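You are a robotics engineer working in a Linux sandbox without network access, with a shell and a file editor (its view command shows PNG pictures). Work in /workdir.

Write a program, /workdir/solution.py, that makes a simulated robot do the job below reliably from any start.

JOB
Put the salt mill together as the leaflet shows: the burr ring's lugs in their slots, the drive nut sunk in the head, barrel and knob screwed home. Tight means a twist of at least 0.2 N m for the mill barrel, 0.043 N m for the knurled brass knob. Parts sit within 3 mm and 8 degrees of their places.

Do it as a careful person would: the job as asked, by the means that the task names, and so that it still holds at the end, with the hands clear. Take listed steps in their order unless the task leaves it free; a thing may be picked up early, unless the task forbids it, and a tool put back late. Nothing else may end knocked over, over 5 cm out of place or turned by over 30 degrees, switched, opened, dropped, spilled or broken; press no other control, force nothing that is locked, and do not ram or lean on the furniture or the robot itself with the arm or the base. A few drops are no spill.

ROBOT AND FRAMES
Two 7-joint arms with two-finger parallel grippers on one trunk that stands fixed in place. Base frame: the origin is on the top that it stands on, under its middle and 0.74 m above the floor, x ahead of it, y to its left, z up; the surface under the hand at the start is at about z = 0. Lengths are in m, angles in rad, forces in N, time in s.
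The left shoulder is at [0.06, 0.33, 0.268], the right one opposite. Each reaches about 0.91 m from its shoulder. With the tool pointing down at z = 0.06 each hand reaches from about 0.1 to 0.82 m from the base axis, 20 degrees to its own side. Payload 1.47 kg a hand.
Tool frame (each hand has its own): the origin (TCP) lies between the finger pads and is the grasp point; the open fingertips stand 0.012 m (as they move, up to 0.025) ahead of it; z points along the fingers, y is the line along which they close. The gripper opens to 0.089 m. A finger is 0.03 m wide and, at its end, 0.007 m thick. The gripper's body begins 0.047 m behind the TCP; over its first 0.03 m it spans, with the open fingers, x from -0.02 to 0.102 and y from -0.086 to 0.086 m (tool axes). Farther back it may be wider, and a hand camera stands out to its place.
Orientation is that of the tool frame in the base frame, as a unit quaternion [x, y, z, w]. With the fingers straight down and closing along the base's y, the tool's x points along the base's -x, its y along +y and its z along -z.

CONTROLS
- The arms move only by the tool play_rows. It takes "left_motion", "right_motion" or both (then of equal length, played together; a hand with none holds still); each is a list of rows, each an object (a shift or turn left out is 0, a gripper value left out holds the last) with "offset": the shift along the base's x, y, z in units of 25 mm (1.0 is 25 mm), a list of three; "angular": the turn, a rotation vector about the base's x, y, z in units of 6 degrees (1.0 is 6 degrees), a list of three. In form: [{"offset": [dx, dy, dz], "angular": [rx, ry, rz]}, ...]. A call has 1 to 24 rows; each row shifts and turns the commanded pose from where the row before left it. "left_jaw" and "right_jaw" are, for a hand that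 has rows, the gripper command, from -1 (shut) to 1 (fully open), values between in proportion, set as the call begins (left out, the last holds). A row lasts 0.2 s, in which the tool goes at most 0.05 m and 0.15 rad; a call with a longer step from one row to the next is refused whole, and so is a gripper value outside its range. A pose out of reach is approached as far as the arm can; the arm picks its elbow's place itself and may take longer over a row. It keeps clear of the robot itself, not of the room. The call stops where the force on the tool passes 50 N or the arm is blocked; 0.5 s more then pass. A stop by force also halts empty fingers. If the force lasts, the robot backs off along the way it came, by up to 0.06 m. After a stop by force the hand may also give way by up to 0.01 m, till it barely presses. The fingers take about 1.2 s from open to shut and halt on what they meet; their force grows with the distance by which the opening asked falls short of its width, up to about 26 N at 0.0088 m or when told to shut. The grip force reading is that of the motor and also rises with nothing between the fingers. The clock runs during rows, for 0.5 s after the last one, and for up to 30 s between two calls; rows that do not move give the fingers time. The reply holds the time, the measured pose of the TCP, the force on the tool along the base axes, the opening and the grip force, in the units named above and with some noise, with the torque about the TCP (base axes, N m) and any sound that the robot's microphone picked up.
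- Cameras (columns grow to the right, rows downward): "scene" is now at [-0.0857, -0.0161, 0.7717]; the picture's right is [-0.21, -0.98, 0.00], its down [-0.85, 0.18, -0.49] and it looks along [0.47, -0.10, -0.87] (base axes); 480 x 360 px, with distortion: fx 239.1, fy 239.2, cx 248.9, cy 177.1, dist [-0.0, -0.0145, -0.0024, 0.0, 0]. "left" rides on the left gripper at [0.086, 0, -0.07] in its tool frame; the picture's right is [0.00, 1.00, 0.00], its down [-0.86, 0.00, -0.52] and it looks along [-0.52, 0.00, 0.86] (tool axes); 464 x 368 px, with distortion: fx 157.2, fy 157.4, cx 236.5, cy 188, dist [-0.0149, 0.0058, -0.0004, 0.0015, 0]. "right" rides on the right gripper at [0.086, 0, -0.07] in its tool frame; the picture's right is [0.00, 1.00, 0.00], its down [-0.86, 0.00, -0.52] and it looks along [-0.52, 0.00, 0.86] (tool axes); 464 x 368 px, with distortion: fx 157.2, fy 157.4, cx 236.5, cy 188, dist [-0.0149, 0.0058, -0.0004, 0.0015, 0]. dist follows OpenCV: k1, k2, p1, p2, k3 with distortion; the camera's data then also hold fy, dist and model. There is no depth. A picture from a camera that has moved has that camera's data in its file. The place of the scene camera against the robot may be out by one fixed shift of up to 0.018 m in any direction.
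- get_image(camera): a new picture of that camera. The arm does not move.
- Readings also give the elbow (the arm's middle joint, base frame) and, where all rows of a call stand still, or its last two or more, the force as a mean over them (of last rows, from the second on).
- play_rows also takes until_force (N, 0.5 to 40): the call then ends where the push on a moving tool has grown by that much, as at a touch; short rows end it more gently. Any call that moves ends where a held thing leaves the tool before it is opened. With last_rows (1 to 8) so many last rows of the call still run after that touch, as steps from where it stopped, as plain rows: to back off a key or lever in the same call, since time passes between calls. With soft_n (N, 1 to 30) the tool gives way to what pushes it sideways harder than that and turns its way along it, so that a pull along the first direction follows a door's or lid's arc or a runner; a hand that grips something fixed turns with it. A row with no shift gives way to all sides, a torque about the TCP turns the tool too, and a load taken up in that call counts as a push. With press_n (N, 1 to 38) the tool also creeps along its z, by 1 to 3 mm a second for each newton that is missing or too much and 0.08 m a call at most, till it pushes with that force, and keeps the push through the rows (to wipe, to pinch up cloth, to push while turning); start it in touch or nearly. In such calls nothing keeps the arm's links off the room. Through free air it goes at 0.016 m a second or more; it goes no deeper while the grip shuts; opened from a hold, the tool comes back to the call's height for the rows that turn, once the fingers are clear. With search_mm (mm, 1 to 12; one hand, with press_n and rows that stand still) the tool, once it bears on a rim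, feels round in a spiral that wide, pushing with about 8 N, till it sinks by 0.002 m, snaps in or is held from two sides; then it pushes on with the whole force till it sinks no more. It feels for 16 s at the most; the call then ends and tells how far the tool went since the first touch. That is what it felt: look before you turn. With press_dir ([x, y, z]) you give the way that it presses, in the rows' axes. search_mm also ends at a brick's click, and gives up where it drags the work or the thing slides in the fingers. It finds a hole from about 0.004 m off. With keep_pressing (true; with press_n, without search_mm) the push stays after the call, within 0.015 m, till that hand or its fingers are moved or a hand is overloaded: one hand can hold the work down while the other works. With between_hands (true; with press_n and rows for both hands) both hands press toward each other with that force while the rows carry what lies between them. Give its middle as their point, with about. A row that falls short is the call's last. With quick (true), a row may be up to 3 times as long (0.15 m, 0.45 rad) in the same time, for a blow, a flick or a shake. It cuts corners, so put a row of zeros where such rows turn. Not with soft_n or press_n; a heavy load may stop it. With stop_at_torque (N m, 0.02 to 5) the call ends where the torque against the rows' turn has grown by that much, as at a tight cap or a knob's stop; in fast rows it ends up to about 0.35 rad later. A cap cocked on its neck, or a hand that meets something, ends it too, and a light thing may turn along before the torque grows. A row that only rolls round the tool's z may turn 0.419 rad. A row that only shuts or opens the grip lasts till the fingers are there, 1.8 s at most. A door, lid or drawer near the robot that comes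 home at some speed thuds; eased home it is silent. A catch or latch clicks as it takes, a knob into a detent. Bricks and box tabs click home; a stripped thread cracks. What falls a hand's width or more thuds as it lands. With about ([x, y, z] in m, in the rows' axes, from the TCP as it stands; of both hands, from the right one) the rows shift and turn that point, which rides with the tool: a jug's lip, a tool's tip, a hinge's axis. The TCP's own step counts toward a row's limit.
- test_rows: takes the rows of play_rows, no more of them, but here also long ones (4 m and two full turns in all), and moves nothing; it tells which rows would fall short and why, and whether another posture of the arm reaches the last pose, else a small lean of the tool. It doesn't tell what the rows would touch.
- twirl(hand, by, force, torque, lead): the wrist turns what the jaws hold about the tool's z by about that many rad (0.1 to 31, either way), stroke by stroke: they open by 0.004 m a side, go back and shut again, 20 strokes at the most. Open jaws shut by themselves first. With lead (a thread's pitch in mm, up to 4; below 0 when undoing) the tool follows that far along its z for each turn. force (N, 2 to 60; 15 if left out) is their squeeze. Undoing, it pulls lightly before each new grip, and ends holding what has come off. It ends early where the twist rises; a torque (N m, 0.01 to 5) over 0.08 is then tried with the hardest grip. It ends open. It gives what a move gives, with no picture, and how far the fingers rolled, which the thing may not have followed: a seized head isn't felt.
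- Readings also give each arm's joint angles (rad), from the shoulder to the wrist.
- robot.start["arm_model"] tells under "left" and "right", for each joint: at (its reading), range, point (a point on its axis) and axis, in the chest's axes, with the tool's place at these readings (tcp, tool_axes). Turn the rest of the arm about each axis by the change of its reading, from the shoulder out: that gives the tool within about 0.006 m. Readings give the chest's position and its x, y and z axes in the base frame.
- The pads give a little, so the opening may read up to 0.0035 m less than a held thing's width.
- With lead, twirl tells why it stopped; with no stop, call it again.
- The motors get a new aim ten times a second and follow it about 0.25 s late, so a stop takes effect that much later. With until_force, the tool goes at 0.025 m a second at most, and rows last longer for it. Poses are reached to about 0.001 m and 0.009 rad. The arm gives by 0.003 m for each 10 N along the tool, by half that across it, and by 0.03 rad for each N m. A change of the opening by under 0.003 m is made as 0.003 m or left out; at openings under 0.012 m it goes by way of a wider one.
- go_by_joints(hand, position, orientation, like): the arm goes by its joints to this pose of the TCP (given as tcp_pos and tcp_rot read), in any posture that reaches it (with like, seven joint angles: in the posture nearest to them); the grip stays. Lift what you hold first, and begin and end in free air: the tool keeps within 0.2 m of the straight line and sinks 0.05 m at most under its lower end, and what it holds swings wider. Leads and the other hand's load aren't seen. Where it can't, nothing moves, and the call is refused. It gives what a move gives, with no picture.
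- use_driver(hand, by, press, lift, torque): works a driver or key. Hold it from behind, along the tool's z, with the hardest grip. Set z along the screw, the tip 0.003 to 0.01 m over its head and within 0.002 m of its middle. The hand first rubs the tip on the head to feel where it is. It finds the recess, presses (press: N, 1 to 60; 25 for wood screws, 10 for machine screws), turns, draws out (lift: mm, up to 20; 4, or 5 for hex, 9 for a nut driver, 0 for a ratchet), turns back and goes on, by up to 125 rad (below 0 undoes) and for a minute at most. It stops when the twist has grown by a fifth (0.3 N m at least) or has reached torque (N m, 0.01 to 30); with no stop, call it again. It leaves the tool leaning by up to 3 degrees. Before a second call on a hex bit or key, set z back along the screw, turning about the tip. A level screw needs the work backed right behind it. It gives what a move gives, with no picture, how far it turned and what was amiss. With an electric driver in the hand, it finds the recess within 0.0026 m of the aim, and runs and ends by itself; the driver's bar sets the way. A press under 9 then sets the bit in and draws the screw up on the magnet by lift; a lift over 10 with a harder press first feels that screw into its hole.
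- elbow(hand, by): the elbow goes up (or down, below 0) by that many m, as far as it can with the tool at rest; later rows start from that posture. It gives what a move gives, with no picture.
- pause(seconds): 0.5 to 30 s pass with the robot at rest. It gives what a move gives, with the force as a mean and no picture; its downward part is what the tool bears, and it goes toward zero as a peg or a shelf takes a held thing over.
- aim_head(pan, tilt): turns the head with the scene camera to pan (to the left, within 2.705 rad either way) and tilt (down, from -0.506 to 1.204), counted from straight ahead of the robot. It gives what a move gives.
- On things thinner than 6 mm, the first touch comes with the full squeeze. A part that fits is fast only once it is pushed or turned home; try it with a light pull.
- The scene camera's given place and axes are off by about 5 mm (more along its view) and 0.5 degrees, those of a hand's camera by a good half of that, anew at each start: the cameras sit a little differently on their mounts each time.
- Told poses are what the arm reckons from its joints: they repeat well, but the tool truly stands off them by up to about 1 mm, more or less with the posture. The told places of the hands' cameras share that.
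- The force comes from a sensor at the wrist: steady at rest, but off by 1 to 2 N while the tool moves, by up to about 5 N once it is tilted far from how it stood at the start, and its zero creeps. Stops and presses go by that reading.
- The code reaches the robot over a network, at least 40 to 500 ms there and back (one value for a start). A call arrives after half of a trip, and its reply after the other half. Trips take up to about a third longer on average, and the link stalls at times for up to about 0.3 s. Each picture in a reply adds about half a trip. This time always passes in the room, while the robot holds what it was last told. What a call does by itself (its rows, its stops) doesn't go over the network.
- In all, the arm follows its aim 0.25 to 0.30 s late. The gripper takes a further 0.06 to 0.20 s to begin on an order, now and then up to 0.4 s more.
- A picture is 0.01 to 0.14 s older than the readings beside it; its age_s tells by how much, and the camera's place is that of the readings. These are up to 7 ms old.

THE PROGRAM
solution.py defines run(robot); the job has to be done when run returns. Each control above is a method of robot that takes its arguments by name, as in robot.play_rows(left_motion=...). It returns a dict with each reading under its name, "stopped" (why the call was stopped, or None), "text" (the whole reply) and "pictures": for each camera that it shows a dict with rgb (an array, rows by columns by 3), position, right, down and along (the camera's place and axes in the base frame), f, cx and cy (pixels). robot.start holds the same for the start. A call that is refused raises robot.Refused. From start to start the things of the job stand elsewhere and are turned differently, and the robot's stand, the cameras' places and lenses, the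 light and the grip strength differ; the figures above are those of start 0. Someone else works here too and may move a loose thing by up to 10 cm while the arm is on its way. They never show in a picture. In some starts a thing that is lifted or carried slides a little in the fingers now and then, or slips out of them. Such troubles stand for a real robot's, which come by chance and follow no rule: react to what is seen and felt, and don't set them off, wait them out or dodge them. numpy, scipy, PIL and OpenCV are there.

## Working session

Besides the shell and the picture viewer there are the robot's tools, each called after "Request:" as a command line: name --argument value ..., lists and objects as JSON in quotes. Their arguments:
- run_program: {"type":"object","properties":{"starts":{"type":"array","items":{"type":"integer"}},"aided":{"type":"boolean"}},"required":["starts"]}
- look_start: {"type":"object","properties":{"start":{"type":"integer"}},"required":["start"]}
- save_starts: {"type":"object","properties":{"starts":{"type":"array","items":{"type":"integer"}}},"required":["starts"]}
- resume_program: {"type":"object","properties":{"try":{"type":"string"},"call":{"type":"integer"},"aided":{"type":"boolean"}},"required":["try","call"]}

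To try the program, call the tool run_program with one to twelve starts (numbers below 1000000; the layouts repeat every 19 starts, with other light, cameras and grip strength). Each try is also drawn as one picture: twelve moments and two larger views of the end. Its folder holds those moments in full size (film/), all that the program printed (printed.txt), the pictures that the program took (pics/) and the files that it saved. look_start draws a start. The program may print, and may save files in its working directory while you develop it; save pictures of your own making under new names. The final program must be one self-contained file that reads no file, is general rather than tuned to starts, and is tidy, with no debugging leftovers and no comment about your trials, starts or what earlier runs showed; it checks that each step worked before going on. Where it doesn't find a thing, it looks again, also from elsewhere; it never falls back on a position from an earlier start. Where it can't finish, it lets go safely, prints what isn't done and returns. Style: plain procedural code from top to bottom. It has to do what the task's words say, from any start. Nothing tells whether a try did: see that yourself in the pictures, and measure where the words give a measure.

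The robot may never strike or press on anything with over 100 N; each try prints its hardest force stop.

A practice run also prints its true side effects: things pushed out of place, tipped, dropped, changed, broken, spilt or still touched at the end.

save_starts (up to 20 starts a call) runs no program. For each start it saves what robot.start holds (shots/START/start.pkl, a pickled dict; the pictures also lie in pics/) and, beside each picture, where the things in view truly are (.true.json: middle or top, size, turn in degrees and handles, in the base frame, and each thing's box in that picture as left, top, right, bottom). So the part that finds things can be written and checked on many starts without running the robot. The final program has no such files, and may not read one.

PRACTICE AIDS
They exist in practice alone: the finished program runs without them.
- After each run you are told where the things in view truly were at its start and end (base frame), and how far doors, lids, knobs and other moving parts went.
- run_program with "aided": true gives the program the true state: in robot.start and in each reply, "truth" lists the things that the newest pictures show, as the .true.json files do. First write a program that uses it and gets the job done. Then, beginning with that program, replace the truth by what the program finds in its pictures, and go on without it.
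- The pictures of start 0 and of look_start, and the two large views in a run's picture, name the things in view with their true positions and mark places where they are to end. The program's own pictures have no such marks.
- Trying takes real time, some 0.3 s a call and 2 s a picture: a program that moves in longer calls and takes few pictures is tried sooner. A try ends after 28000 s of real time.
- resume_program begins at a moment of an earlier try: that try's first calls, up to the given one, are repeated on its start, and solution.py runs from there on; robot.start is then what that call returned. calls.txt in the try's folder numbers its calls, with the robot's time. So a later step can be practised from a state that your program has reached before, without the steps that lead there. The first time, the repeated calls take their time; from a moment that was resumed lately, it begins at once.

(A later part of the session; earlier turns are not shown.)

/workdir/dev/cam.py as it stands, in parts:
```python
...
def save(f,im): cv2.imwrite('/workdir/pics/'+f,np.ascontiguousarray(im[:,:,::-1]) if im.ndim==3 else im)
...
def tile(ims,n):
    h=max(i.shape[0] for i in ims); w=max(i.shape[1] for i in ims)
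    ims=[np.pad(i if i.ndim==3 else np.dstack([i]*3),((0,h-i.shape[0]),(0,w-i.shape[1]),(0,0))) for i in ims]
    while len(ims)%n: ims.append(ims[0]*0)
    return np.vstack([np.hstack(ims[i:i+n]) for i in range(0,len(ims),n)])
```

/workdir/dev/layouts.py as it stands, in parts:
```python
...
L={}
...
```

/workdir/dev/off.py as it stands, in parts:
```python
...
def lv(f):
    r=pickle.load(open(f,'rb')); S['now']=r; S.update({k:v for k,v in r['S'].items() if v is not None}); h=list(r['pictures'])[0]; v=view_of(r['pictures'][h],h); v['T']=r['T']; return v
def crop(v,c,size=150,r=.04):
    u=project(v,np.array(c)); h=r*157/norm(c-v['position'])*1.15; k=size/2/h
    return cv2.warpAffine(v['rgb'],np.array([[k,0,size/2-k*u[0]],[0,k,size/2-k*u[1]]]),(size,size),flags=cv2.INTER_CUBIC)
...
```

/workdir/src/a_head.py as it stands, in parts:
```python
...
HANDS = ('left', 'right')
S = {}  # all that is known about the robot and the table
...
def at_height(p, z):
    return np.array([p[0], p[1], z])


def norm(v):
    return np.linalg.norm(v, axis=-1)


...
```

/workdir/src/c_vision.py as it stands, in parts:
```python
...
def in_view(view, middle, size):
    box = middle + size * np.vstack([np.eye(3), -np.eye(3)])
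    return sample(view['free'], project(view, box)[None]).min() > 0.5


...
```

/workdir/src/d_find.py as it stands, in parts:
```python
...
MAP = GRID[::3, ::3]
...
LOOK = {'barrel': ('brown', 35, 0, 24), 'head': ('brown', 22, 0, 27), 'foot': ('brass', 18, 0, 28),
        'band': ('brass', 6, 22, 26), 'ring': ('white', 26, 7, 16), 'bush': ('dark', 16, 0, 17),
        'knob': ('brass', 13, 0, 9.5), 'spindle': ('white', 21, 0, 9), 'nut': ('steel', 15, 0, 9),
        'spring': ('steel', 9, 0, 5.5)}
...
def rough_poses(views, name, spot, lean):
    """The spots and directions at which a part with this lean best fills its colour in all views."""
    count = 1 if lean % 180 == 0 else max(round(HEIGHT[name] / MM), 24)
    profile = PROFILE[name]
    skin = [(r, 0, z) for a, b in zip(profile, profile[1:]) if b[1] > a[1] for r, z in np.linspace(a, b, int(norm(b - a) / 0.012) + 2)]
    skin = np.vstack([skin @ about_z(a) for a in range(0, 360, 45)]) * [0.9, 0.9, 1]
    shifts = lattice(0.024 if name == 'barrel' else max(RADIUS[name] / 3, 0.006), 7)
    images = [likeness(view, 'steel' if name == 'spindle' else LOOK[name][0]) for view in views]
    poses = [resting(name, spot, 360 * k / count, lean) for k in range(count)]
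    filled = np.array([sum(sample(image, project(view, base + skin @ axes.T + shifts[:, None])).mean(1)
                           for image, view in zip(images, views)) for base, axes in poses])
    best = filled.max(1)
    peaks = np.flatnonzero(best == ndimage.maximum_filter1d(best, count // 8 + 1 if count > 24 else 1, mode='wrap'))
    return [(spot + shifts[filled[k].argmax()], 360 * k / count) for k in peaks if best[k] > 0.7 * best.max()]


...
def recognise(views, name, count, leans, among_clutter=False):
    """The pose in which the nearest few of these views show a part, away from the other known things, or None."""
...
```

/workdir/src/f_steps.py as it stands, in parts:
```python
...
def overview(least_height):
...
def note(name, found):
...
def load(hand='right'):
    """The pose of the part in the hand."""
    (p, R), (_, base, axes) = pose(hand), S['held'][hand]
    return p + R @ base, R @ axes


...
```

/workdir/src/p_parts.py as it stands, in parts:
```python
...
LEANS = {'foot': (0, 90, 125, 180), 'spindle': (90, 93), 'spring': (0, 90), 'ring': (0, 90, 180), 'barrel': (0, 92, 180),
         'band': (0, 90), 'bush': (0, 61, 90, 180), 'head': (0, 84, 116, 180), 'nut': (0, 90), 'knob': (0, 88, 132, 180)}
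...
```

```bash
cd /workdir; cat src/f_steps.py
```

```text
# ---------------------------------------------------------------- looking

# Places of the right hand's camera (x, y, z) and the tool's yaw for an overview of the table.
STATIONS = [(0.36, -0.30, 0.26, 90), (0.36, -0.53, 0.26, 240), (0.20, -0.54, 0.26, 60), (0.56, -0.56, 0.35, 180),
            (0.56, -0.33, 0.35, 180), (0.56, -0.10, 0.35, 180), (0.56, 0.15, 0.35, 200), (0.36, 0.17, 0.27, 270),
            (0.36, -0.07, 0.26, 0), (0.19, 0.06, 0.26, 290), (0.17, -0.13, 0.26, 30), (0.23, -0.30, 0.26, 330)]


def overview(least_height):
    views = []
    rise('right', 0.26)
    set_jaws(0.089)
    for x, y, z, yaw in STATIONS:
        R = tool(yaw, -15)
        p = np.array([x, y, max(z, least_height)]) - R @ CAMERA
        try:
            swing('right', p, R, inverse('right', p, R))
        except S['robot'].Refused:
            continue
        views.append(take_view())
    return views


def note(name, found):
    S['at'].pop(name, None)
    if found:
        S['at'][name] = found
        if name == 'spindle' and found[0][2] > REST_HEIGHT - MM:
            S['at']['rest'] = found
    return bool(found)


def survey():
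    """Looks the table over, calibrates the camera on the parts, and maps what else stands there."""
    views = overview(0)
    S['wood'] = table_colour(views)
    for name in ('barrel', 'head', 'foot', 'band', 'ring', 'bush', 'knob'):
        note(name, recognise(views, name, 1, [0]))
    places = {name: base for name, (base, _) in S['at'].items()}
    for reach in (0.012, 0.003):
        places = calibrate(views, places, reach)
    S['at'] = {}
    for name in LOOK:
        note(name, recognise(views, name, 3, LEANS[name]))
    missing = [name for name in LOOK if name not in S['at']]
    higher = overview(0.35) if missing else []
    for name in missing:
        note(name, recognise(higher, name, 3, LEANS[name]))
    S['heights'] = height_map(views)
    update_map()


def look_down(point, yaw=None):
    """A view from as straight over a point as the right hand can get."""
    way = at_height(point - stand(), 0)
    yaw, choosy = (heading(way) + 180, 1) if yaw is None else (yaw, 3)
    options = []
    for distance, farthest in ((0.13, 0.74), (0.17, 0.7), (0.23, 0.66), (0.3, 0.6)):
        eye = point - way * max(0, 1 - farthest / norm(way)) + distance * UP
        options += [(eye - tool(yaw + a) @ CAMERA, tool(yaw + a), -choosy * abs(a) / 60 - 25 * distance) for a in range(-180, 180, 30)]
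    approach('right', ranked('right', options, opening(), ()))
    return take_view()


def look_round(point):
    """Slanting views of a point from four sides."""
    yaws = heading(point - stand()) + np.array([45, 135, 225, 315])
    return [look_down(point - about_z(yaw) @ [0.09, 0, 0], yaw) for yaw in yaws]


def middle_of(name):
    base, axes = S['at'][name]
    return base + axes[:, 2] * HEIGHT[name] / 2


def upright(name):
    return S['at'][name][1][2, 2] > 0.99


def look_closely(name):
    """Takes a loose part's exact pose from straight above, and from all sides if it may have fallen over."""
    for _ in range(3):
        spot = at_height(middle_of(name), posts(name)[0][3])
        doubtful = name in S['fallen'] or not (upright(name) or name == 'spindle')
        views = [look_down(spot)] + (look_round(spot) if doubtful else [])
        if not note(name, recognise(views, name, len(views), LEANS[name])):
            return False
        if norm((middle_of(name) - spot)[:2]) < 0.015 and (doubtful or upright(name) or name == 'spindle'):
            if name in MARKS and upright(name):
                S['at'][name] = S['at'][name][0], fit_turn(views[:1], name, S['at'][name][0])
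            return True
    return False


def search_table(name, among_clutter):
    """Looks the whole table over for a part, and notes anew where the other loose parts are."""
    views = overview(0.38 if among_clutter else 0.35)
    for other in [part for part in LOOK if part in S['at']]:
        note(other, recognise(views, other, 3, LEANS[other]) or S['at'][other])
    found = note(name, recognise(views, name, 3, LEANS[name], among_clutter))
    update_map()
    return found


def search_mill(name):
    """Looks whether a part has come to rest on the mill."""
    measure_mill()
    spot = at_height(S['at']['mill'][0], SEAT[name] + 0.01)
    views = [look_down(spot + HEIGHT[name] * UP)] + look_round(spot + HEIGHT[name] * UP)
    for reach, ways in ((0.011, (UP, 0 * UP)), (0.003, LEVEL), (0.003, (UP, 0 * UP))):
        spot, support = fit(views, name, spot, np.eye(3), reach, ways)
    dbg('onmill', name, spot, support)
    return note(name, support > 0.22 and (spot, fit_turn(views[:1], name, spot) if name in MARKS else np.eye(3)))


def locate(name):
    if not (name in S['at'] and look_closely(name)
            or search_table(name, False) and look_closely(name)
            or S['done'] and search_mill(name)
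            or search_table(name, True) and look_closely(name)):
        raise LookupError('the %s is nowhere to be seen' % name)


def measure_mill():
    """Finds the mill's axis from straight above, by the last wide part that was put on."""
    name = [part for part in S['done'] if part in ('foot', 'barrel', 'bush', 'head')][-1]
    for _ in range(3):
        spot, slots = S['at']['mill']
        view = look_down(at_height(spot, SEAT[name] + HEIGHT[name]))
        seen = recognise([view], name, 1, [0])
        found = seen or recognise(overview(0.38), name, 3, [0])
        if not found:
            break
        S['at']['mill'] = at_height(found[0], 0), fit_turn([view], name, found[0]) if seen and len(S['done']) < 4 else slots
        dbg('mill', name, view)
        if seen and norm(S['at']['mill'][0] - spot) < 0.01:
            return
    raise LookupError('the mill is not seen standing')


# ---------------------------------------------------------------- taking and putting down

def grasps(hand, name, tilts, yaws=None, ignored=()):
    """The usable poses for gripping a loose part; the first tilt is the one most wanted."""
    base, axes = S['at'][name]
    width, height = (GRIP if upright(name) else BELLY)[name]
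    if yaws is None:
        yaws = heading(axes[:, 0]) + (np.arange(30, 360, 60) if name == 'nut' else np.arange(0, 360, 15))
    options = []
    for tilt in tilts:
        side, end = np.sign(tilt), finger_end(width)
        for yaw in yaws if abs(axes[2, 2]) > 0.99 else [heading(axes[:, 2]) + 180 * (tilt > 0)]:
            R = tool(yaw, tilt)
            p = base + height * axes[:, 2] - R @ ([0.008 * side, 0, end] if upright(name) else [0, 0, end - 0.008])
            corner = p + R @ [0.015 * side, 0, end]
            if corner[2] < MM and tilt:
                p = p + R[:, 0] * (MM - corner[2]) / R[2, 0]
            options.append((p, R, -abs(tilt - tilts[0]) / (15 if upright(name) else 60)))
    beneath = [] if base[2] - lowest_point(name, axes) < 2 * MM else ['mill' if upright(name) else 'rest']
    return ranked(hand, options, width + 0.016, [name, *beneath, *ignored])


def take(hand, name, usable):
    """Grips a loose part and lifts it clear."""
    width = (GRIP if upright(name) else BELLY)[name][0]
    base, axes = S['at'][name]
    set_jaws(width + 0.016, hand)
    p, R = approach(hand, usable, 0.04)
    found, support = fit([take_view(hand)], name, base, axes, 0.009)
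    dbg('pre', name, found - base, support)
    if norm(found - base) > (0.0035 if hand == 'right' else 0.009) or support < 0.15:
        raise RuntimeError('the %s is no longer where it was' % name)
    if move_to(p, hand, 0.005, until_force=5) and pose(hand)[0][2] > p[2] + 0.002:
        raise RuntimeError('the fingers met something on their way to the %s' % name)
    set_jaws(0, hand)
    if not -0.004 < opening(hand) - width < (0.004 if upright(name) else 0.012):
        raise RuntimeError('the grip on the %s failed' % name)
    p, R = pose(hand)
    del S['at'][name]
    if abs(axes[2, 2]) < 0.99:
        axes = about_z(wrapped(yaw_of(R) - heading(axes[:, 2]), 180)) @ axes
    S['held'][hand] = name, (base - p) @ R * [1, 0, 1], R.T @ axes
    move_by(0.04 * UP, hand, 0.01)


def load(hand='right'):
    """The pose of the part in the hand."""
    (p, R), (_, base, axes) = pose(hand), S['held'][hand]
    return p + R @ base, R @ axes


def settings(hand, spot, yaws=range(0, 360, 15), tilts=(-90, 90)):
    """Poses (p, R, merit) in which the hand holds its part on the spot, as upright as this range of tilts allows."""
    name, base, axes = S['held'][hand]
    needed = np.degrees(np.arctan2(-axes[0, 2], -axes[2, 2]))
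    tilt = np.clip(needed, *tilts)
    if abs(needed - tilt) > 45:
        tilt = needed - np.sign(needed) * HALF_WAY.get(name, 90)
    turns = [tool(yaw, tilt if abs(tilt) > 1 else 0) for yaw in yaws]
    return [(spot + lowest_point(name, R @ axes) * UP - R @ base, R, 0) for R in turns]


def let_go(hand='right'):
    S['held'][hand] = None
    set_jaws(opening(hand) + 0.014, hand)
    move_by(-0.045 * S['aim'][hand][1][:, 2], hand, 0.015)


def put_down(hand):
    """Sets the part in the hand on a free spot: the spindle lying, any other as upright as it gets."""
    name = S['held'][hand][0]
    usable = []
    for tilts in [(0, 0)] if name == 'spindle' else [(-55, 40), (-48, 35)]:
        for spot in free_spots(name):
            usable = usable or ranked(hand, settings(hand, spot, tilts=tilts), opening(hand) + 0.014, ())
    p, _ = approach(hand, usable, 0.04)
    move_to(p - 0.003 * UP, hand, 0.0025, until_force=4)
    base, axes = load(hand)
    axes = about_z(heading(axes[:, 0])) if axes[2, 2] > 0.7 else axes
    S['at'][name] = at_height(base, lowest_point(name, axes)), axes
    let_go(hand)


def fetch(name):
    """Moves a part to a free spot, with whichever hand gets at it. False if neither does."""
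    tilts = (0, 20, 35, -20, -35) if upright(name) else (-52, -45, 38, -35, 28)
    for hand in ('right', 'left'):
        usable = grasps(hand, name, tilts)
        if any('no clear posture' not in tested([(p, R)], hand) for _, p, R, _ in usable[:12]) or usable and hand == 'left':
            park('left' if hand == 'right' else 'right')
            take(hand, name, usable)
            put_down(hand)
            park('left')
            return True
    return False


def ring_yaws():
    """The tool's yaws for gripping the ring from which its lugs can be brought to the foot's slots."""
    spot, slots = S['at']['mill']
    offset = heading(S['at']['ring'][1][:, 0]) - heading(slots[:, 0])
    turns = [tool(yaw, SLANT) for yaw in range(0, 360, 15)]
    usable = ranked('right', [(spot + 0.034 * UP - R @ [0.008, 0, 0.024], R, 0) for R in turns], 0.05, ['mill'])
    return [yaw_of(R) + offset + a for merit, _, R, _ in usable if merit > usable[0][0] - 1.5 for a in (0, 180)]


def job_grasps(name):
    """The grips from which the right hand can put a part straight onto the mill."""
    if not upright(name):
        return grasps('right', name, {'spindle': (-38, -45, -28, -18, 15, 25), 'spring': (-50, -45)}.get(name, ()))
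    if name in ('spindle', 'spring', 'ring'):
        return grasps('right', name, [SLANT], ring_yaws() if name == 'ring' else None)
    return grasps('right', name, [0])


def neighbours(spot, name):
    """The other loose parts near a spot, first those that are most in the way."""
    gaps = {other: norm((middle_of(other) - spot)[:2]) - RADIUS[other] - posts(other)[0][3] / 2
            for other in LOOK if other in S['at'] and other not in (name, 'spindle')}
    return [other for other in sorted(gaps, key=gaps.get) if gaps[other] < 0.08]


def make_room(spot, name):
    for other in neighbours(spot, name):
        locate(other)
        if fetch(other):
            return
    raise RuntimeError('the hands cannot get at the %s' % name)


def pick_up(name):
    """Gets a part into the right hand, held the way its step needs."""
    for _ in range(7):
        locate(name)
        usable = job_grasps(name)
        if any('no clear posture' not in tested([(p, R)], 'right') for _, p, R, _ in usable[:12]):
            take('right', name, usable)
            return
        if not fetch(name):
            make_room(middle_of(name), name)
    raise RuntimeError('the %s cannot be gripped' % name)


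# ---------------------------------------------------------------- the steps

def above_seat():
    return load()[0][2] - SEAT[S['held']['right'][0]]


def feel_down():
    """Lowers the part in the hand till it meets something, and tells how far it is above its seat."""
    move_by(-(above_seat() + 0.003) * UP, step=0.002, until_force=3)
    return above_seat()


def press(newtons):
    """Pushes down with this force and gives way to the side."""
    for _ in range(4):
        way = (force() - S['unloaded'] - newtons * UP) * [0.25, 0.25, 0.45] * MM
        if norm(way) < 1.2 * MM:
            break
        move_by(way * min(1, 0.008 / norm(way)), step=0.003)


def check_before_lowering(name):
    """Makes sure that the mill is still under the hand, and allows for a part that has slid down in the fingers."""
    view = take_view()
    base, axes = load()
    found, support = fit([view], name, base, axes, 0.008, (UP, pose()[1][:, 1] / 4))
    dbg('over', view, found - base, support)
    if support > 0.25 and found[2] < base[2] - 0.002:
        S['held']['right'] = name, S['held']['right'][1] + (found - base)[2] * pose()[1][2], S['held']['right'][2]
    part = 'barrel' if 'barrel' in S['done'] else 'foot'
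    seat = at_height(S['at']['mill'][0], SEAT[part])
    if in_view(view, seat + 0.02 * UP, 0.03) and fit([view], part, seat, np.eye(3), 0.003)[1] < 0.15:
        raise RuntimeError('the mill is no longer where it was')


def thread_on(name):
    """Carries the part in the hand low to the mill, lifts it over, and lowers it, feeling round if it sticks."""
    spot, slots = S['at']['mill']
    yaws = range(0, 360, 15)
    if name == 'ring':
        yaws = yaw_of(pose()[1]) + heading(slots[:, 0]) - heading(load()[1][:, 0]) + np.array([0, 180])
    usable = ranked('right', settings('right', at_height(spot, SEAT[name]), yaws), opening() + 0.014, ['mill'])
    if not usable:
        put_down('right')
        make_room(spot, name)
        raise RuntimeError('there was no room round the mill')
    approach('right', usable, max(post[3] for post in posts('mill')) + 0.015 - SEAT[name])
    check_before_lowering(name)
    S['unloaded'] = force()
    centre = S['aim']['right'][0]
    spiral = [about_z(a) @ [r, 0, 0] for r, n in ((0, 1), (0.0013, 6), (0.0026, 10)) for a in np.arange(n) * 360 / n]
    least, untried = feel_down(), list(spiral)
    while least > SLACK[name]:
        if not untried:
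            raise RuntimeError('the %s sticks %.0f mm above its seat' % (name, least / MM))
        move_to(at_height(centre + untried.pop(0), S['aim']['right'][0][2] + 0.003), step=0.003)
        height = feel_down()
        if height < least - 0.002:
            untried = list(spiral)
        least = min(least, height)


def stroke():
    """How far the wrist can still turn clockwise."""
    return np.degrees(2.3 - joints()[6])


def regrip(name, lift=0.0):
    """Opens, turns the wrist back for a new clockwise stroke, and shuts again."""
    held, S['held']['right'] = S['held']['right'], None
    set_jaws(GRIP[name][0] + 0.011)
    twist(-np.degrees(joints()[6] + 2.7), 22, -lift)
    S['unloaded'], S['idle'] = force(), S['now']['right_moment'][2]
    set_jaws(0)
    if abs(opening() - GRIP[name][0]) > 0.004:
        raise RuntimeError('the grip on the %s failed' % name)
    S['held']['right'] = held


def torque():
    return S['now']['right_moment'][2] - S['idle']


def set_foot():
    """Stands the foot where there is room to build on it."""
    for moves in range(7):
        locate('foot')
        here, best = spot_merits(np.array([S['at']['foot'][0], free_spots('foot')[0]]), 'foot')
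        if upright('foot') and here > best - 0.02 * (1 + moves):
            S['at']['mill'] = S['at'].pop('foot')
            return
        if not fetch('foot'):
            make_room(middle_of('foot'), 'foot')
    raise RuntimeError('the foot cannot be set up')


def seat_ring():
    """Turns the ring to and fro on the foot's collar till its lugs sink into the slots."""
    for angle in (8, -16, 24, -32, 44, -56):
        if above_seat() < 0.004:
            break
        move_by(-0.0015 * UP)
        twist(angle, 2, centre=load()[0])
        feel_down()
    if above_seat() > 0.004:
        raise RuntimeError("the ring's lugs do not find their slots")


def screw_barrel():
    """Screws the barrel home. It is pressed down meanwhile, so that the foot grips the table."""
    for _ in range(7):
        regrip('barrel', 0.0015)
        press(9)
        reached = 0
        if twist(stroke() - 30, 10, 0.0015, stop_at_torque=0.12):
            press(20)
            twist(30, 2)
            reached = torque()
            dbg('torque', reached, above_seat())
        press(0)
        if reached > BARREL_TORQUE and above_seat() < 0.002:
            return
    raise RuntimeError('the barrel does not get tight')


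def sink_nut():
    """Turns the nut under a light push till it drops onto the spindle's square and then into the head."""
    for _ in range(10):
        if above_seat() < 0.002:
            return
        if stroke() < 50:
            move_by(0.002 * UP)
            twist(-200, 10)
            feel_down()
        press(4)
        twist(50, 2)
        feel_down()
    raise RuntimeError('the nut does not sink into the head')


def run_knob_down():
    """Turns the knob down its thread; at the bottom the head merely turns with it."""
    twist(stroke(), 10, 0.001)
    for _ in range(11):
        regrip('knob', 0.0005)
        twist(stroke(), 20, 0.001)


def hold_head():
    """Grips the head from the side with the left hand."""
    park('right')
    spot = at_height(S['at']['mill'][0], SEAT['head'] + 0.013)
    bearing = heading(spot - stand('left'))
    options = [(spot - 0.008 * tool(bearing + a, tilt)[:, 2], tool(bearing + a, tilt), tilt / 10 - abs(a) / 60)
               for a in range(-50, 51, 10) for tilt in (65, 75)]
    set_jaws(0.085, 'left')
    p, _ = approach('left', ranked('left', options, 0.085, ['mill']), 0.08)
    if move_to(p, 'left', 0.005, until_force=6):
        raise RuntimeError('the left hand met something on its way to the head')
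    set_jaws(0, 'left')
    if abs(opening('left') - GRIP['head'][0]) > 0.004:
        raise RuntimeError('the grip on the head failed')


def tighten_knob():
    """Tightens the knob while the left hand holds the head, and with it the spindle."""
    hold_head()
    spot = at_height(S['at']['mill'][0], SEAT['knob'])
    R = tool(yaw_of(pose('left')[1]) + 180)
    eye = spot + 0.15 * UP - R @ CAMERA
    swing('right', eye + 0.08 * UP, R, inverse('right', eye, R))
    move_to(eye)
    found, support = fit([take_view()], 'knob', spot, np.eye(3), 0.006)
    dbg('knob', found - spot, support)
    p = found + (GRIP['knob'][1] + finger_end(GRIP['knob'][0])) * UP
    set_jaws(GRIP['knob'][0] + 0.014)
    move_to(at_height(p, eye[2]), step=0.02)
    if support < 0.2 or move_to(p, step=0.005, until_force=4):
        raise RuntimeError('the knob is not on top of the mill')
    for _ in range(10):
        regrip('knob')
        if twist(stroke() - 60, 3, stop_at_torque=0.03):
            for _ in range(20):
                twist(3, 2)
                dbg('torque', torque(), S['now'].get('heard'))
                if torque() > KNOB_TORQUE:
                    return
    raise RuntimeError('the knob does not get tight')


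def fit_part(name):
    if name == 'foot':
        set_foot()
        return
    measure_mill()
    if not S['held']['right']:
        pick_up(name)
    thread_on(name)
    if name == 'ring':
        seat_ring()
    elif name == 'barrel':
        screw_barrel()
    elif name == 'nut':
        sink_nut()
    elif name == 'knob':
        run_knob_down()
    let_go()


def free_hands(keep=None):
    """Leaves both hands open and clear. What one still holds is put down, what it has lost counts as fallen."""
    for hand in ('right', 'left'):
        name = S['held'][hand] and S['held'][hand][0]
        if name:
            call('pause', seconds=1.5)
            if opening(hand) > min(GRIP[name][0], BELLY[name][0]) - 0.0035:
                if name != keep:
                    put_down(hand)
                continue
            S['held'][hand] = None
            S['fallen'].add(name)
        if norm(pose(hand)[0] - parking(hand)[0]) > 0.01:
            set_jaws(opening(hand) + 0.014, hand)
            rise(hand, pose(hand)[0][2] + 0.06)
        if hand == 'right' and norm(pose('left')[0] - parking('left')[0]) > 0.01:
            park('right')
    park('left')


def run(robot):
    S.update(robot=robot, now=robot.start, at={}, done=[], fallen=set(), held=dict.fromkeys(HANDS),
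             heights=np.zeros(MAP.shape[:2]), mount={hand: np.zeros(6) for hand in HANDS})
    S['arm'] = {hand: {key: np.array(value, float) for key, value in robot.start['arm_model'][hand].items()} for hand in HANDS}
    S['aim'] = {hand: pose(hand) for hand in HANDS}
    steps, setbacks = list(PROFILE) + ['tightening of the knob'], 0
    try:
        park('left')
        survey()
        while steps and setbacks < 6:
            try:
                if steps[0] in PROFILE:
                    fit_part(steps[0])
                    S['done'].append(steps[0])
                else:
                    measure_mill()
                    tighten_knob()
                steps, setbacks = steps[1:], 0
            except (RuntimeError, robot.Refused) as trouble:
                print('%s: %s' % (steps[0], trouble))
                dbg('trouble', str(trouble))
                setbacks += 1
                free_hands('spindle' if setbacks % 2 else None)
    except (LookupError, RuntimeError, robot.Refused) as trouble:
        print(trouble)
        dbg('fatal')
    try:
        free_hands()
        park('right')
    except (RuntimeError, robot.Refused) as trouble:
        print(trouble)
    print('Not done: ' + ', '.join(steps) if steps else 'The salt mill is assembled.')
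```

```bash
cd /workdir; cat dev/build.sh dev/debug.py dev/off.py dev/t1.py dev/t3.py dev/layouts.py; cat dev/layouts.txt | head -40
```

```text
#!/bin/sh
cd /workdir; cat src/a_head.py src/p_parts.py src/b_robot.py src/c_vision.py src/d_find.py src/e_plan.py src/f_steps.py > dev/main.py; cat dev/main.py dev/debug.py $1 > solution.py

# ================= development only
import pickle,time,traceback
np.set_printoptions(precision=2,suppress=True,linewidth=250,legacy='1.25')
LOG=open('log.txt','w'); D={'n':0,'T':{}}
def log(*a): print(*a,file=LOG,flush=True)
_call=call
def call(control,**a):
    import sys
    f=sys._getframe(1); st=[]
    while f and f.f_code.co_name!='run': st.append(f.f_code.co_name); f=f.f_back
    st=[x for x in st[::-1] if x not in('assemble','follow','move_to','take_view','<listcomp>')]
    try: r=_call(control,**a)
    except Exception as e: log('REFUSED',control,'/'.join(st),e); raise
    D['n']+=1
    for t in r.get('truth') or []:
        if t['name'] not in('ball knob','pin rest'): D['T'][t['name'].split()[-1]]=t
    h=a.get('hand') or ('left' if 'left_motion' in a else 'right')
    if control=='get_image':
        keep={k:S.get(k) for k in('at','done','held','mount','wood')}
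        pickle.dump({**S['now'],**r,'S':keep,'T':dict(D['T'])},open('%04d_%d_%s.pkl'%(D['n'],len(S['done']),st[-2] if st[-1:]==['look_down'] else st[-1] if st else 'x'),'wb'))
    elif control=='test_rows':
        if 'every row' not in r['text']: log(' ',D['n'],'test',r['text'][:200].replace('\n',' '))
    elif control!='pause':
        p,R=pose(h); x=[l[:140] for l in r['text'].split('\n') if not l.startswith(('left_','right_','time','chest','head pan','right joints','left joints','truth','stops so'))]
        x=['TOUCH' if 'as much as was asked' in l else l for l in x]
        log(' ',D['n'],'t%.0f'%r['time'],h[0],'/'.join(st[-3:]),np.round(p*1000,1),'y%.0f t%.0f'%(yaw_of(R),np.degrees(np.arctan2(-R[2,0],-R[2,2]))),'F',*r[h+'_wrist_force'],'Mz',r[h+'_moment'][2],'w%.1f'%(opening(h)*1000),'q3 %.1f q7 %.1f'%tuple(joints(h)[[2,6]]),'up%.1f'%(above_seat()*1000) if S['held']['right'] else '',slid(h),*x)
    return r
def slid(h):
    if not S['held'][h] or S['held'][h][0] not in D['T']: D['sl']=None; return ''
    n=S['held'][h][0]; b,A=load(h); t=D['T'][n]; d=(np.array(t['centre'])-b-A[:,2]*HEIGHT[n]/2)@pose(h)[1]*1000; a=t['tilt']-np.degrees(np.arccos(min(1,A[2,2])))
    old,D['sl']=D.get('sl'),np.r_[d,a/1.5]
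    return 'off(%.0f %.0f %.0f %.0f)'%(*d,a)+(' SLID' if old is not None and norm(D['sl']-old)>2 else '')
def tru(n):
    t=D['T'].get(n); return t and '(%.0f,%.0f y%.0f t%.0f z%.0f)'%(*np.array(t['centre'][:2])*1000,t['yaw'],t['tilt'],t['foot_top_z'][0]*1000)
def dbg(k,*a):
    if k=='cand':
        if a[0] not in('spindle','spring'): log('  cand',a[0],a[1][:2]*1000,'%.2f'%a[2],np.array(a[3]))
    elif k=='mill':
        n=S['done'][-1]; f,s=fit(a[3],n,at_height(a[1],SEAT[n]),np.eye(3),.003)
        log('MILL',a[0],a[1]*1000,'%.2f'%a[2],'true',tru(a[0]),'|',n,f[:2]*1000,'%.2f'%s,tru(n),'spindle',tru('spindle'),'slots %.0f'%heading(S['at']['mill'][1][:,0]))
    elif k=='pre': log('PRE',a[0],middle_of(a[0])*1000,'yaw %.0f'%heading(S['at'][a[0]][1][:,0 if S['at'][a[0]][1][2,2]>.7 else 2]),'true',tru(a[0]),'oblique',a[1]@pose()[1]*1000,'%.2f'%a[2])
    elif k=='held':
        b,A=load(a[0]); n=S['held'][a[0]][0]; f,s=fit(a[1],n,b,A,.003); log('HELD',n,(f-b)@pose(a[0])[1]*1000,'%.2f'%s)
    elif k=='over':
        b,A=load(); n=S['held']['right'][0]; f,s=fit(a[0],n,b,A,.003); m=[p for p in S['done'] if p in('foot','barrel','head')][-1]; c=S['at']['mill'][0]+SEAT[m]*UP; g,t=fit(a[0],m,c,np.eye(3),.003)
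        log('OVER',n,b*1000,(f-b)@pose()[1]*1000,'%.2f'%s,'true',tru(n),'mill',(g-c)@pose()[1]*1000,'%.2f'%t)
    elif k=='trouble': n=list(PROFILE)[len(S['done'])]; log('TROUBLE',n,tru(n),a[0])
    else: log(k.upper(),*a)
import sys; sys.path.insert(0,'/workdir/dev')
from data import *
import time,os
for f in ('a_head','p_parts','b_robot','c_vision','d_find','e_plan','f_steps'): exec(compile(open(f'/workdir/src/{f}.py').read(),f,'exec'))
def views_of(s):
    S['mount']={h:np.zeros(6) for h in HANDS}; V=[]
    D=[]
    for r in replies(s): S['now']=r; V.append(view_of(r['pictures']['right'],'right')); p,R=pose(); D.append(r['pictures']['right']['position']-p-R@[.086,0,-.07]); V[-1]['position']=r['pictures']['right']['position']
    for v in V: v['position']=v['position']-np.mean(D,0)
    return V
def truth(s,n): return at_height(TR[s%19][n]['centre'],0)
def overlay(v,n,b,A=np.eye(3),size=200,half=None):
    P,T=outline(n,b,A,camera(v)[0]); uv=project(v,P); c=(uv.min(0)+uv.max(0))/2; h=half or np.ptp(uv,axis=0).max()*.6+4; k=size/2/h
    im=cv2.warpAffine(v['rgb'],np.array([[k,0,size/2-k*c[0]],[0,k,size/2-k*c[1]]]),(size,size),flags=cv2.INTER_CUBIC)
    for u in ((uv-c)*k+size/2).round().astype(int):
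        if 0<=u.min() and u.max()<size: im[u[1],u[0]]=(0,255,255)
    return im
def dbg(*a): pass
def lv(f):
    r=pickle.load(open(f,'rb')); S['now']=r; S.update({k:v for k,v in r['S'].items() if v is not None}); h=list(r['pictures'])[0]; v=view_of(r['pictures'][h],h); v['T']=r['T']; return v
def crop(v,c,size=150,r=.04):
    u=project(v,np.array(c)); h=r*157/norm(c-v['position'])*1.15; k=size/2/h
    return cv2.warpAffine(v['rgb'],np.array([[k,0,size/2-k*u[0]],[0,k,size/2-k*u[1]]]),(size,size),flags=cv2.INTER_CUBIC)
def cases(runs):
    for d in runs:
        fs=sorted(glob.glob(d+'/*closeups.pkl'))
        for l in open(d+'/log.txt'):
            if l.startswith('CLOSE'):
                _,n,k=l.split()[:3]; g=[f for f in fs if 0<int(f.split('/')[-1][:4])-int(k)<25][:3]
                if len(g)==3: yield d,n,g
exec(open('/workdir/dev/off.py').read())
st=pickle.load(open('/workdir/shots/0/start.pkl','rb'))
ims=[]; C=[]
def dbg(k,*a):
    if k=='cand': C.append(a)
def lean(A): return round(np.degrees(np.arccos(A[2,2])))
def report(T):
    for n in LOOK:
        if n not in T: continue
        c=np.array(T[n]['centre']); rows=[(norm((p[0]+p[1][:,2]*HEIGHT[n]/2-c)[:2]),sc,su,lean(p[1])) for m,sp,sc,su,p in C if m==n]
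        good=max([r for r in rows if r[0]<.008],key=lambda r:r[2]*r[1]**.3,default=None); bad=max([r for r in rows if r[0]>.03],key=lambda r:r[2]*r[1]**.3,default=None)
        q=lambda r:r[2]*r[1]**.3 if r else 0
        if not good or q(good)<.27 or q(bad)>q(good)-.12 or good[0]>.0025 or abs(good[3]-T[n]['tilt'])>10:
            print('  ',n,T[n]['tilt'],'good',good and 'e%.0f sc%.2f su%.2f l%d q%.2f'%(good[0]*1000,*good[1:],q(good)),'bad',bad and 'e%.0f sc%.2f su%.2f l%d q%.2f'%(bad[0]*1000,*bad[1:],q(bad)))
for d in sys.argv[1:]:
    fs=sorted(glob.glob(f'/workdir/runs/{d}/*overview.pkl')); V=[lv(f) for f in fs[:12]]; T=V[-1]['T']
    S.update(at={},done=[],fallen=set(),heights=np.zeros(MAP.shape[:2]),held=dict.fromkeys(HANDS),arm={h:{k:np.array(v,float) for k,v in st['arm_model'][h].items()} for h in HANDS})
    overview=lambda *a:V; t=time.time(); _cal=calibrate
    def calibrate(*a,f=_cal): C.clear(); return f(*a)
    survey(); calibrate=_cal; print(d,'%.0fs'%(time.time()-t)); report(T)
    H=S['heights']*100
    im=cv2.applyColorMap(np.uint8(np.clip(H*9,0,255)),cv2.COLORMAP_JET)[...,::-1].copy(); im[H==0]=255
    im=cv2.resize(im,None,fx=2,fy=2,interpolation=cv2.INTER_NEAREST)
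    for n in S['at']:
        for x,y,r,h in posts(n): cv2.circle(im,(int((y+.76)/.003),int((x+.04)/.003)),int(r/.003),(0,0,0),1)
    cv2.imwrite(f'/tmp/map_{d}.png',im[::-1,::-1,::-1]); pickle.dump(S['heights'],open(f'/tmp/H_{d}.pkl','wb'))
    if len(fs)>=24:
        keep=dict(S); V=[lv(f) for f in fs[12:24]]; T=V[-1]['T']; S.update(keep); C.clear(); S['fallen']=set(LOOK); S['at']={}
        for n in LOOK: note(n,recognise(V,n,3,LEANS[n]))
        print(' again'); report(T)
exec(open('/workdir/dev/off.py').read())
ims=[]
def dbg(k,*a):
    if k=='poses':
        out=[]
        for s,d,l,p in a[1][::-1]:
            if not any(l==m and abs(wrapped(d-e))<35 for _,e,m in out): out.append((s,d,l))
        print('  ',' | '.join('%d/%.0f %.2f'%(l,d,s) for s,d,l in out[:4]),end=' ')
for d,n,g in cases(sorted(glob.glob('/workdir/runs/017_*'))):
    V=[lv(f) for f in g]; t=V[-1]['T'][n]
    if t['foot_top_z'][0]>.01 or (n,d[-2:])==('knob','31'): continue
    print(d[-2:],n,t['tilt'],end=''); t0=time.time()
    s,(b,A)=best_pose(V,n,at_height(t['centre'],0)+[.003,-.002,0],LEANS[n]); print('err %.1f'%(norm(b+A[:,2]*HEIGHT[n]/2-t['centre'])*1000),'%.1fs'%(time.time()-t0))
    if t['tilt']>20: ims+=[overlay(v,n,b,A,130) for v in V]
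save('v.png',tile(ims,9))
import json,glob,pickle,numpy as np,cv2
L={}
for s in range(19):
    d={}
    for c in ['scene','left','right']:
        for t in json.load(open(f'/workdir/shots/{s}/pics/000_{c}.true.json'))['things']:
            d[t['name']]=t
    L[s]=d
if __name__=='__main__':
    names=sorted({n for d in L.values() for n in d})
    print(names)
    N=['mill foot','mill spindle','spindle rest','mill spring','burr ring','brass band','guide bush','mill head','hexagon drive nut','mill barrel','knurled brass knob','salt mill leaflet']
    for n in N:
        print(n,{(tuple(L[s][n]['size']),L[s][n]['tilt'],L[s][n]['centre'][2]) for s in L if n in L[s]})
        print('   ',' '.join(f"{s}:({L[s][n]['centre'][0]*1000:.0f},{L[s][n]['centre'][1]*1000:.0f}"+(f",{L[s][n]['yaw']:.0f}" if n in('mill spindle','spindle rest','salt mill leaflet') else '')+")" for s in L if n in L[s]))
    for n in names:
        if n not in N: print(n,{(tuple(L[s][n].get('centre',())),tuple(L[s][n].get('size',()))) for s in L if n in L[s]})
ball knob
   0 [0.25, 0.31, 0.015] [0.028, 0.028, 0.03] -90.0 0 {'foot_top_z': [0.0, 0.03]}
   6 [0.25, 0.31, 0.015] [0.028, 0.028, 0.03] -90.0 0 {'foot_top_z': [0.0, 0.03]}
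   9 [0.25, 0.31, 0.015] [0.028, 0.028, 0.03] -90.0 0 {'foot_top_z': [0.0, 0.03]}
   14 [0.25, 0.26, 0.015] [0.028, 0.028, 0.03] -90.0 0 {'foot_top_z': [0.0, 0.03]}
   16 [0.25, 0.11, 0.015] [0.028, 0.028, 0.03] -90.0 0 {'foot_top_z': [0.0, 0.03]}
brass band
   0 [0.236, -0.08, 0.004] [0.053, 0.053, 0.008] 24.0 0 {'foot_top_z': [0.0, 0.008]}
   1 [0.274, -0.022, 0.004] [0.053, 0.053, 0.008] -151.0 0 {'foot_top_z': [0.0, 0.008]}
   2 [0.436, 0.078, 0.004] [0.053, 0.053, 0.008] 172.0 0 {'foot_top_z': [0.0, 0.008]}
   3 [0.209, -0.048, 0.004] [0.053, 0.053, 0.008] 50.0 0 {'foot_top_z': [0.0, 0.008]}
   4 [0.263, -0.027, 0.004] [0.053, 0.053, 0.008] -38.0 0 {'foot_top_z': [0.0, 0.008]}
   5 [0.412, 0.1, 0.004] [0.053, 0.053, 0.008] -107.0 0 {'foot_top_z': [0.0, 0.008]}
   6 [0.46, 0.152, 0.004] [0.053, 0.053, 0.008] 134.0 0 {'foot_top_z': [0.0, 0.008]}
   7 [0.141, -0.179, 0.004] [0.053, 0.053, 0.008] -47.0 0 {'foot_top_z': [0.0, 0.008]}
   8 [0.233, -0.149, 0.004] [0.053, 0.053, 0.008] -78.0 0 {'foot_top_z': [0.0, 0.008]}
   9 [0.368, 0.175, 0.004] [0.053, 0.053, 0.008] -129.0 0 {'foot_top_z': [0.0, 0.008]}
   10 [0.262, -0.313, 0.004] [0.053, 0.053, 0.008] 14.0 0 {'foot_top_z': [0.0, 0.008]}
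   11 [0.441, 0.113, 0.004] [0.053, 0.053, 0.008] -98.0 0 {'foot_top_z': [0.0, 0.008]}
   12 [0.309, -0.057, 0.004] [0.053, 0.053, 0.008] -117.0 0 {'foot_top_z': [0.0, 0.008]}
   13 [0.393, 0.177, 0.004] [0.053, 0.053, 0.008] -155.0 0 {'foot_top_z': [0.0, 0.008]}
   14 [0.368, -0.051, 0.004] [0.053, 0.053, 0.008] -37.0 0 {'foot_top_z': [0.0, 0.008]}
   15 [0.307, -0.214, 0.004] [0.053, 0.053, 0.008] -101.0 0 {'foot_top_z': [0.0, 0.008]}
   16 [0.366, -0.095, 0.004] [0.053, 0.053, 0.008] -86.0 0 {'foot_top_z': [0.0, 0.008]}
   17 [0.193, -0.082, 0.004] [0.053, 0.053, 0.008] -170.0 0 {'foot_top_z': [0.0, 0.008]}
   18 [0.461, 0.031, 0.004] [0.053, 0.053, 0.008] -90.0 0 {'foot_top_z': [0.0, 0.008]}
burr ring
   0 [0.464, 0.008, 0.014] [0.041, 0.032, 0.028] 114.0 0 {'foot_top_z': [0.0, 0.028]}
   1 [0.336, 0.106, 0.014] [0.041, 0.032, 0.028] -158.0 0 {'foot_top_z': [0.0, 0.028]}
   2 [0.206, -0.091, 0.014] [0.041, 0.032, 0.028] 126.0 0 {'foot_top_z': [0.0, 0.028]}
   3 [0.348, 0.166, 0.014] [0.041, 0.032, 0.028] -20.0 0 {'foot_top_z': [0.0, 0.028]}
   4 [0.183, -0.063, 0.014] [0.041, 0.032, 0.028] -73.0 0 {'foot_top_z': [0.0, 0.028]}
   5 [0.267, -0.261, 0.014] [0.041, 0.032, 0.028] -29.0 0 {'foot_top_z': [0.0, 0.028]}
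   6 [0.386, 0.098, 0.014] [0.041, 0.032, 0.028] 176.0 0 {'foot_top_z': [0.0, 0.028]}
   7 [0.278, -0.212, 0.014] [0.041, 0.032, 0.028] 178.0 0 {'foot_top_z': [0.0, 0.028]}
   8 [0.232, -0.039, 0.014] [0.041, 0.032, 0.028] -12.0 0 {'foot_top_z': [0.0, 0.028]}
   9 [0.333, -0.043, 0.014] [0.041, 0.032, 0.028] 4.0 0 {'foot_top_z': [0.0, 0.028]}
   10 [0.368, -0.062, 0.014] [0.041, 0.032, 0.028] -95.0 0 {'foot_top_z': [0.0, 0.028]}
   11 [0.293, -0.177, 0.014] [0.041, 0.032, 0.028] -32.0 0 {'foot_top_z': [0.0, 0.028]}
   12 [0.206, 0.036, 0.014] [0.041, 0.032, 0.028] 30.0 0 {'foot_top_z': [0.0, 0.028]}
```

```bash
cd /workdir; cat dev/data.py; (python dev/t1.py 016_start0 017_start21 017_start23 017_start24 017_start25 017_start26 017_start27 > /tmp/a.txt 2>&1 &) ; python dev/t1.py 017_start28 017_start30 017_start31 017_start32 017_start33 017_start34 > /tmp/b.txt 2>&1; sleep 20; cat /tmp/a.txt /tmp/b.txt
```

```text
import sys,glob,pickle,numpy as np,cv2
sys.path.insert(0,'/workdir/dev')
from layouts import L
from cam import save,tile
np.set_printoptions(precision=2,suppress=True,linewidth=200)
TR={s:{n.split()[-1]:t for n,t in L[s].items() if n not in('ball knob','pin rest','citrus press leaflet')} for s in L}
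TR[8]['spring']={'centre':[.171,-.109,.012],'yaw':0,'tilt':0}; TR[9]['spring']={'centre':[.135,-.128,.012],'yaw':0,'tilt':0}
STARTS=[0,20,21,22,23,24,25,26,27,28,29,35]
def replies(s): return [pickle.load(open(f,'rb')) for f in sorted(glob.glob(f'/workdir/runs/015_start{s}/sv*.pkl'))]
017_start28 24s
   spring 0 good e2 sc0.62 su0.36 l0 q0.31 bad e703 sc0.24 su0.33 l90 q0.22
 again
   knob 132 good e3 sc0.82 su0.36 l132 q0.34 bad None
   spring 0 good e2 sc0.60 su0.31 l0 q0.27 bad e447 sc0.27 su0.32 l0 q0.22
017_start30 19s
   barrel 0 good e1 sc0.32 su0.42 l0 q0.30 bad e360 sc0.49 su0.22 l0 q0.18
   spring 0 good e1 sc0.75 su0.34 l0 q0.31 bad e339 sc0.28 su0.32 l0 q0.22
017_start31 18s
 again
   bush 8 good None bad e231 sc0.67 su0.47 l180 q0.42
   knob 0 good None bad e172 sc0.81 su0.42 l132 q0.39
   spring 90 good None bad e351 sc0.24 su0.39 l0 q0.25
017_start32 24s
   spring 0 good e1 sc0.77 su0.34 l0 q0.32 bad e549 sc0.33 su0.30 l0 q0.22
017_start33 20s
Traceback (most recent call last):
  File "/workdir/dev/t1.py", line 20, in <module>
    survey(); calibrate=_cal; print(d,'%.0fs'%(time.time()-t)); report(T)
    ~~~~~~^^
  File "f_steps", line 40, in survey
  File "d_find", line 118, in recognise
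  File "d_find", line 98, in best_pose
IndexError: list index out of range
```

View /workdir/start0/pics/000_scene.png

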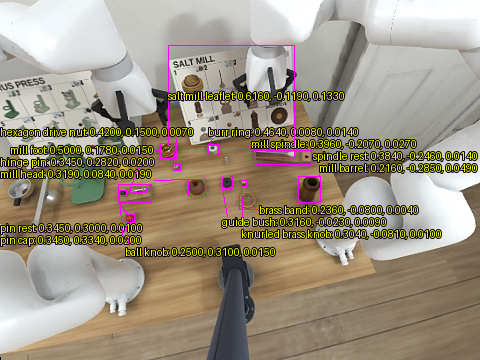

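```bash
cd /workdir; sleep 30; cat /tmp/a.txt; python - <<'E'
import sys; sys.path.insert(0,'dev')
from layouts import L
import numpy as np
N=['mill foot','mill spindle','spindle rest','mill spring','burr ring','brass band','guide bush','mill head','hexagon drive nut','mill barrel','knurled brass knob','salt mill leaflet','hinge pin']
for s in L:
    P=np.array([L[s][n]['centre'] for n in N[:11] if n in L[s]])
    print(s,len(P),P[:,:2].min(0),P[:,:2].max(0),[L[s][n]['centre'][:2] if n in L[s] else None for n in ('mill spring','salt mill leaflet','hinge pin','mill spindle')])
E
```

```text
016_start0 19s
   spring 0 good e1 sc0.72 su0.37 l0 q0.34 bad e504 sc0.27 su0.35 l90 q0.24
017_start21 23s
   ring 0 good e3 sc0.76 su0.55 l0 q0.50 bad None
   spring 90 good e1 sc0.60 su0.27 l90 q0.23 bad e165 sc0.41 su0.31 l0 q0.24
017_start23 20s
017_start24 17s
   barrel 0 good None bad e184 sc0.34 su0.25 l92 q0.18
 again
   barrel 0 good e0 sc0.28 su0.47 l0 q0.32 bad e98 sc0.29 su0.36 l92 q0.25
   spring 90 good e0 sc0.53 su0.29 l90 q0.24 bad e344 sc0.27 su0.34 l0 q0.23
017_start25 20s
   barrel 0 good None bad e274 sc0.30 su0.34 l92 q0.24
017_start26 22s
   spring 0 good e1 sc0.40 su0.33 l0 q0.25 bad e605 sc0.25 su0.28 l0 q0.18
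017_start27 17s
   spring 0 good e0 sc0.54 su0.36 l0 q0.30 bad e393 sc0.26 su0.36 l0 q0.24
 again
   knob 0 good e3 sc0.74 su0.37 l0 q0.34 bad None
   spring 0 good e1 sc0.52 su0.33 l0 q0.27 bad e392 sc0.32 su0.31 l0 q0.22
0 11 [ 0.216 -0.285] [0.5   0.178] [[0.41, -0.037], [0.616, -0.119], [0.345, 0.282], [0.396, -0.207]]
1 11 [ 0.097 -0.32 ] [0.458 0.224] [[0.296, -0.196], [0.61, -0.175], [0.345, 0.282], [0.441, -0.146]]
2 11 [ 0.085 -0.359] [0.464 0.12 ] [[0.421, 0.12], [0.608, -0.125], [0.345, 0.282], [0.461, -0.154]]
3 11 [ 0.174 -0.252] [0.455 0.166] [[0.443, 0.025], [0.61, -0.085], [0.345, 0.282], [0.455, -0.166]]
4 11 [ 0.183 -0.361] [0.456 0.189] [[0.285, -0.361], [0.606, -0.085], [0.345, 0.282], [0.434, -0.072]]
5 11 [ 0.232 -0.342] [0.541 0.1  ] [[0.294, -0.121], [0.615, -0.066], [0.345, 0.282], [0.44, -0.178]]
6 11 [ 0.145 -0.377] [0.518 0.152] [[0.145, -0.257], None, [0.345, 0.282], [0.482, -0.205]]
7 11 [ 0.141 -0.517] [ 0.462 -0.056] [[0.171, -0.517], [0.634, -0.268], [0.345, 0.082], [0.455, -0.381]]
8 10 [ 0.135 -0.339] [0.363 0.174] [None, [0.567, -0.141], [0.295, 0.282], [0.352, -0.178]]
9 10 [ 0.249 -0.245] [0.442 0.175] [None, [0.598, -0.093], [0.345, 0.282], [0.435, -0.169]]
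10 11 [ 0.234 -0.376] [0.451 0.166] [[0.402, -0.376], [0.616, -0.052], [0.345, 0.282], [0.451, -0.149]]
11 11 [ 0.256 -0.382] [0.482 0.113] [[0.482, -0.043], [0.627, -0.101], [0.345, 0.282], [0.459, -0.163]]
12 11 [ 0.148 -0.363] [0.416 0.076] [[0.362, -0.195], [0.579, -0.246], [0.295, 0.182], [0.416, -0.293]]
13 11 [ 0.217 -0.301] [0.486 0.177] [[0.486, -0.264], [0.612, -0.155], [0.345, 0.282], [0.444, -0.101]]
14 11 [ 0.143 -0.328] [0.478 0.129] [[0.441, -0.315], [0.617, -0.182], [0.345, 0.232], [0.333, -0.287]]
15 11 [ 0.183 -0.354] [0.435 0.146] [[0.427, -0.354], [0.596, -0.077], [0.345, 0.282], [0.427, -0.122]]
16 10 [ 0.163 -0.587] [ 0.436 -0.095] [[0.395, -0.227], [0.633, -0.32], [0.345, 0.082], [0.436, -0.364]]
17 11 [ 0.163 -0.311] [0.447 0.173] [[0.343, -0.032], [0.591, -0.078], [0.345, 0.282], [0.447, -0.194]]
18 11 [ 0.189 -0.361] [0.465 0.173] [[0.288, -0.361], [0.614, -0.113], [0.345, 0.282], [0.398, -0.105]]
```

```bash
cd /workdir; python - <<'E'
import re
s=open('src/d_find.py').read()
s=s.replace("for k in peaks if best[k] > 0.7 * best.max()]","for k in peaks if best[k] >= 0.7 * best.max()]")
open('src/d_find.py','w').write(s)
E
cat > dev/t4.py <<'E'
exec(open('/workdir/dev/off.py').read())
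st=pickle.load(open('/workdir/shots/0/start.pkl','rb'))
ims=[]; C=[]
def dbg(k,*a):
    if k=='cand': C.append(a)
for d in sys.argv[2:]:
    fs=sorted(glob.glob(f'/workdir/runs/{d}/*overview.pkl')); V=[lv(f) for f in fs[:12]]; T=V[-1]['T']
    nxt=[f for f in sorted(glob.glob(f'/workdir/runs/{d}/0*.pkl')) if f>fs[11]]
    if nxt: lv(nxt[0])
    else: continue
    S.update(at={n:(at_height(T[n]['centre'],0),np.eye(3)) for n in LOOK if n not in('spring','spindle')},done=[],fallen=set(),heights=np.zeros(MAP.shape[:2]),held=dict.fromkeys(HANDS),arm={h:{k:np.array(v,float) for k,v in st['arm_model'][h].items()} for h in HANDS})
    note('spindle',recognise(V,'spindle',3,LEANS['spindle']))
    C.clear(); recognise(V,'spring',3,(0,90))
    row=[]
    for m,sp,sc,su,p in C:
        v=min([v for v in V if in_view(v,at_height(sp,.02),.015)],key=lambda v:norm(v['position']-sp))
        im=crop(v,at_height(sp,.01),120,.035); cv2.putText(im,'%s %.2f %.2f'%(d[-2:],sc,su),(2,10),0,.38,(255,255,0)); cv2.putText(im,'%.0f %.0f'%tuple(sp[:2]*1000),(2,116),0,.38,(255,255,0)); row.append(im)
    ims+=row+[row[0]*0]*(4-len(row))
save(sys.argv[1],tile(ims,8))
E
python dev/t4.py v.png 016_start0 017_start21 017_start23 017_start24 017_start25 017_start26 017_start27 017_start28 017_start30 017_start31 017_start32 017_start33 017_start34
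```

```text
(no output)
```

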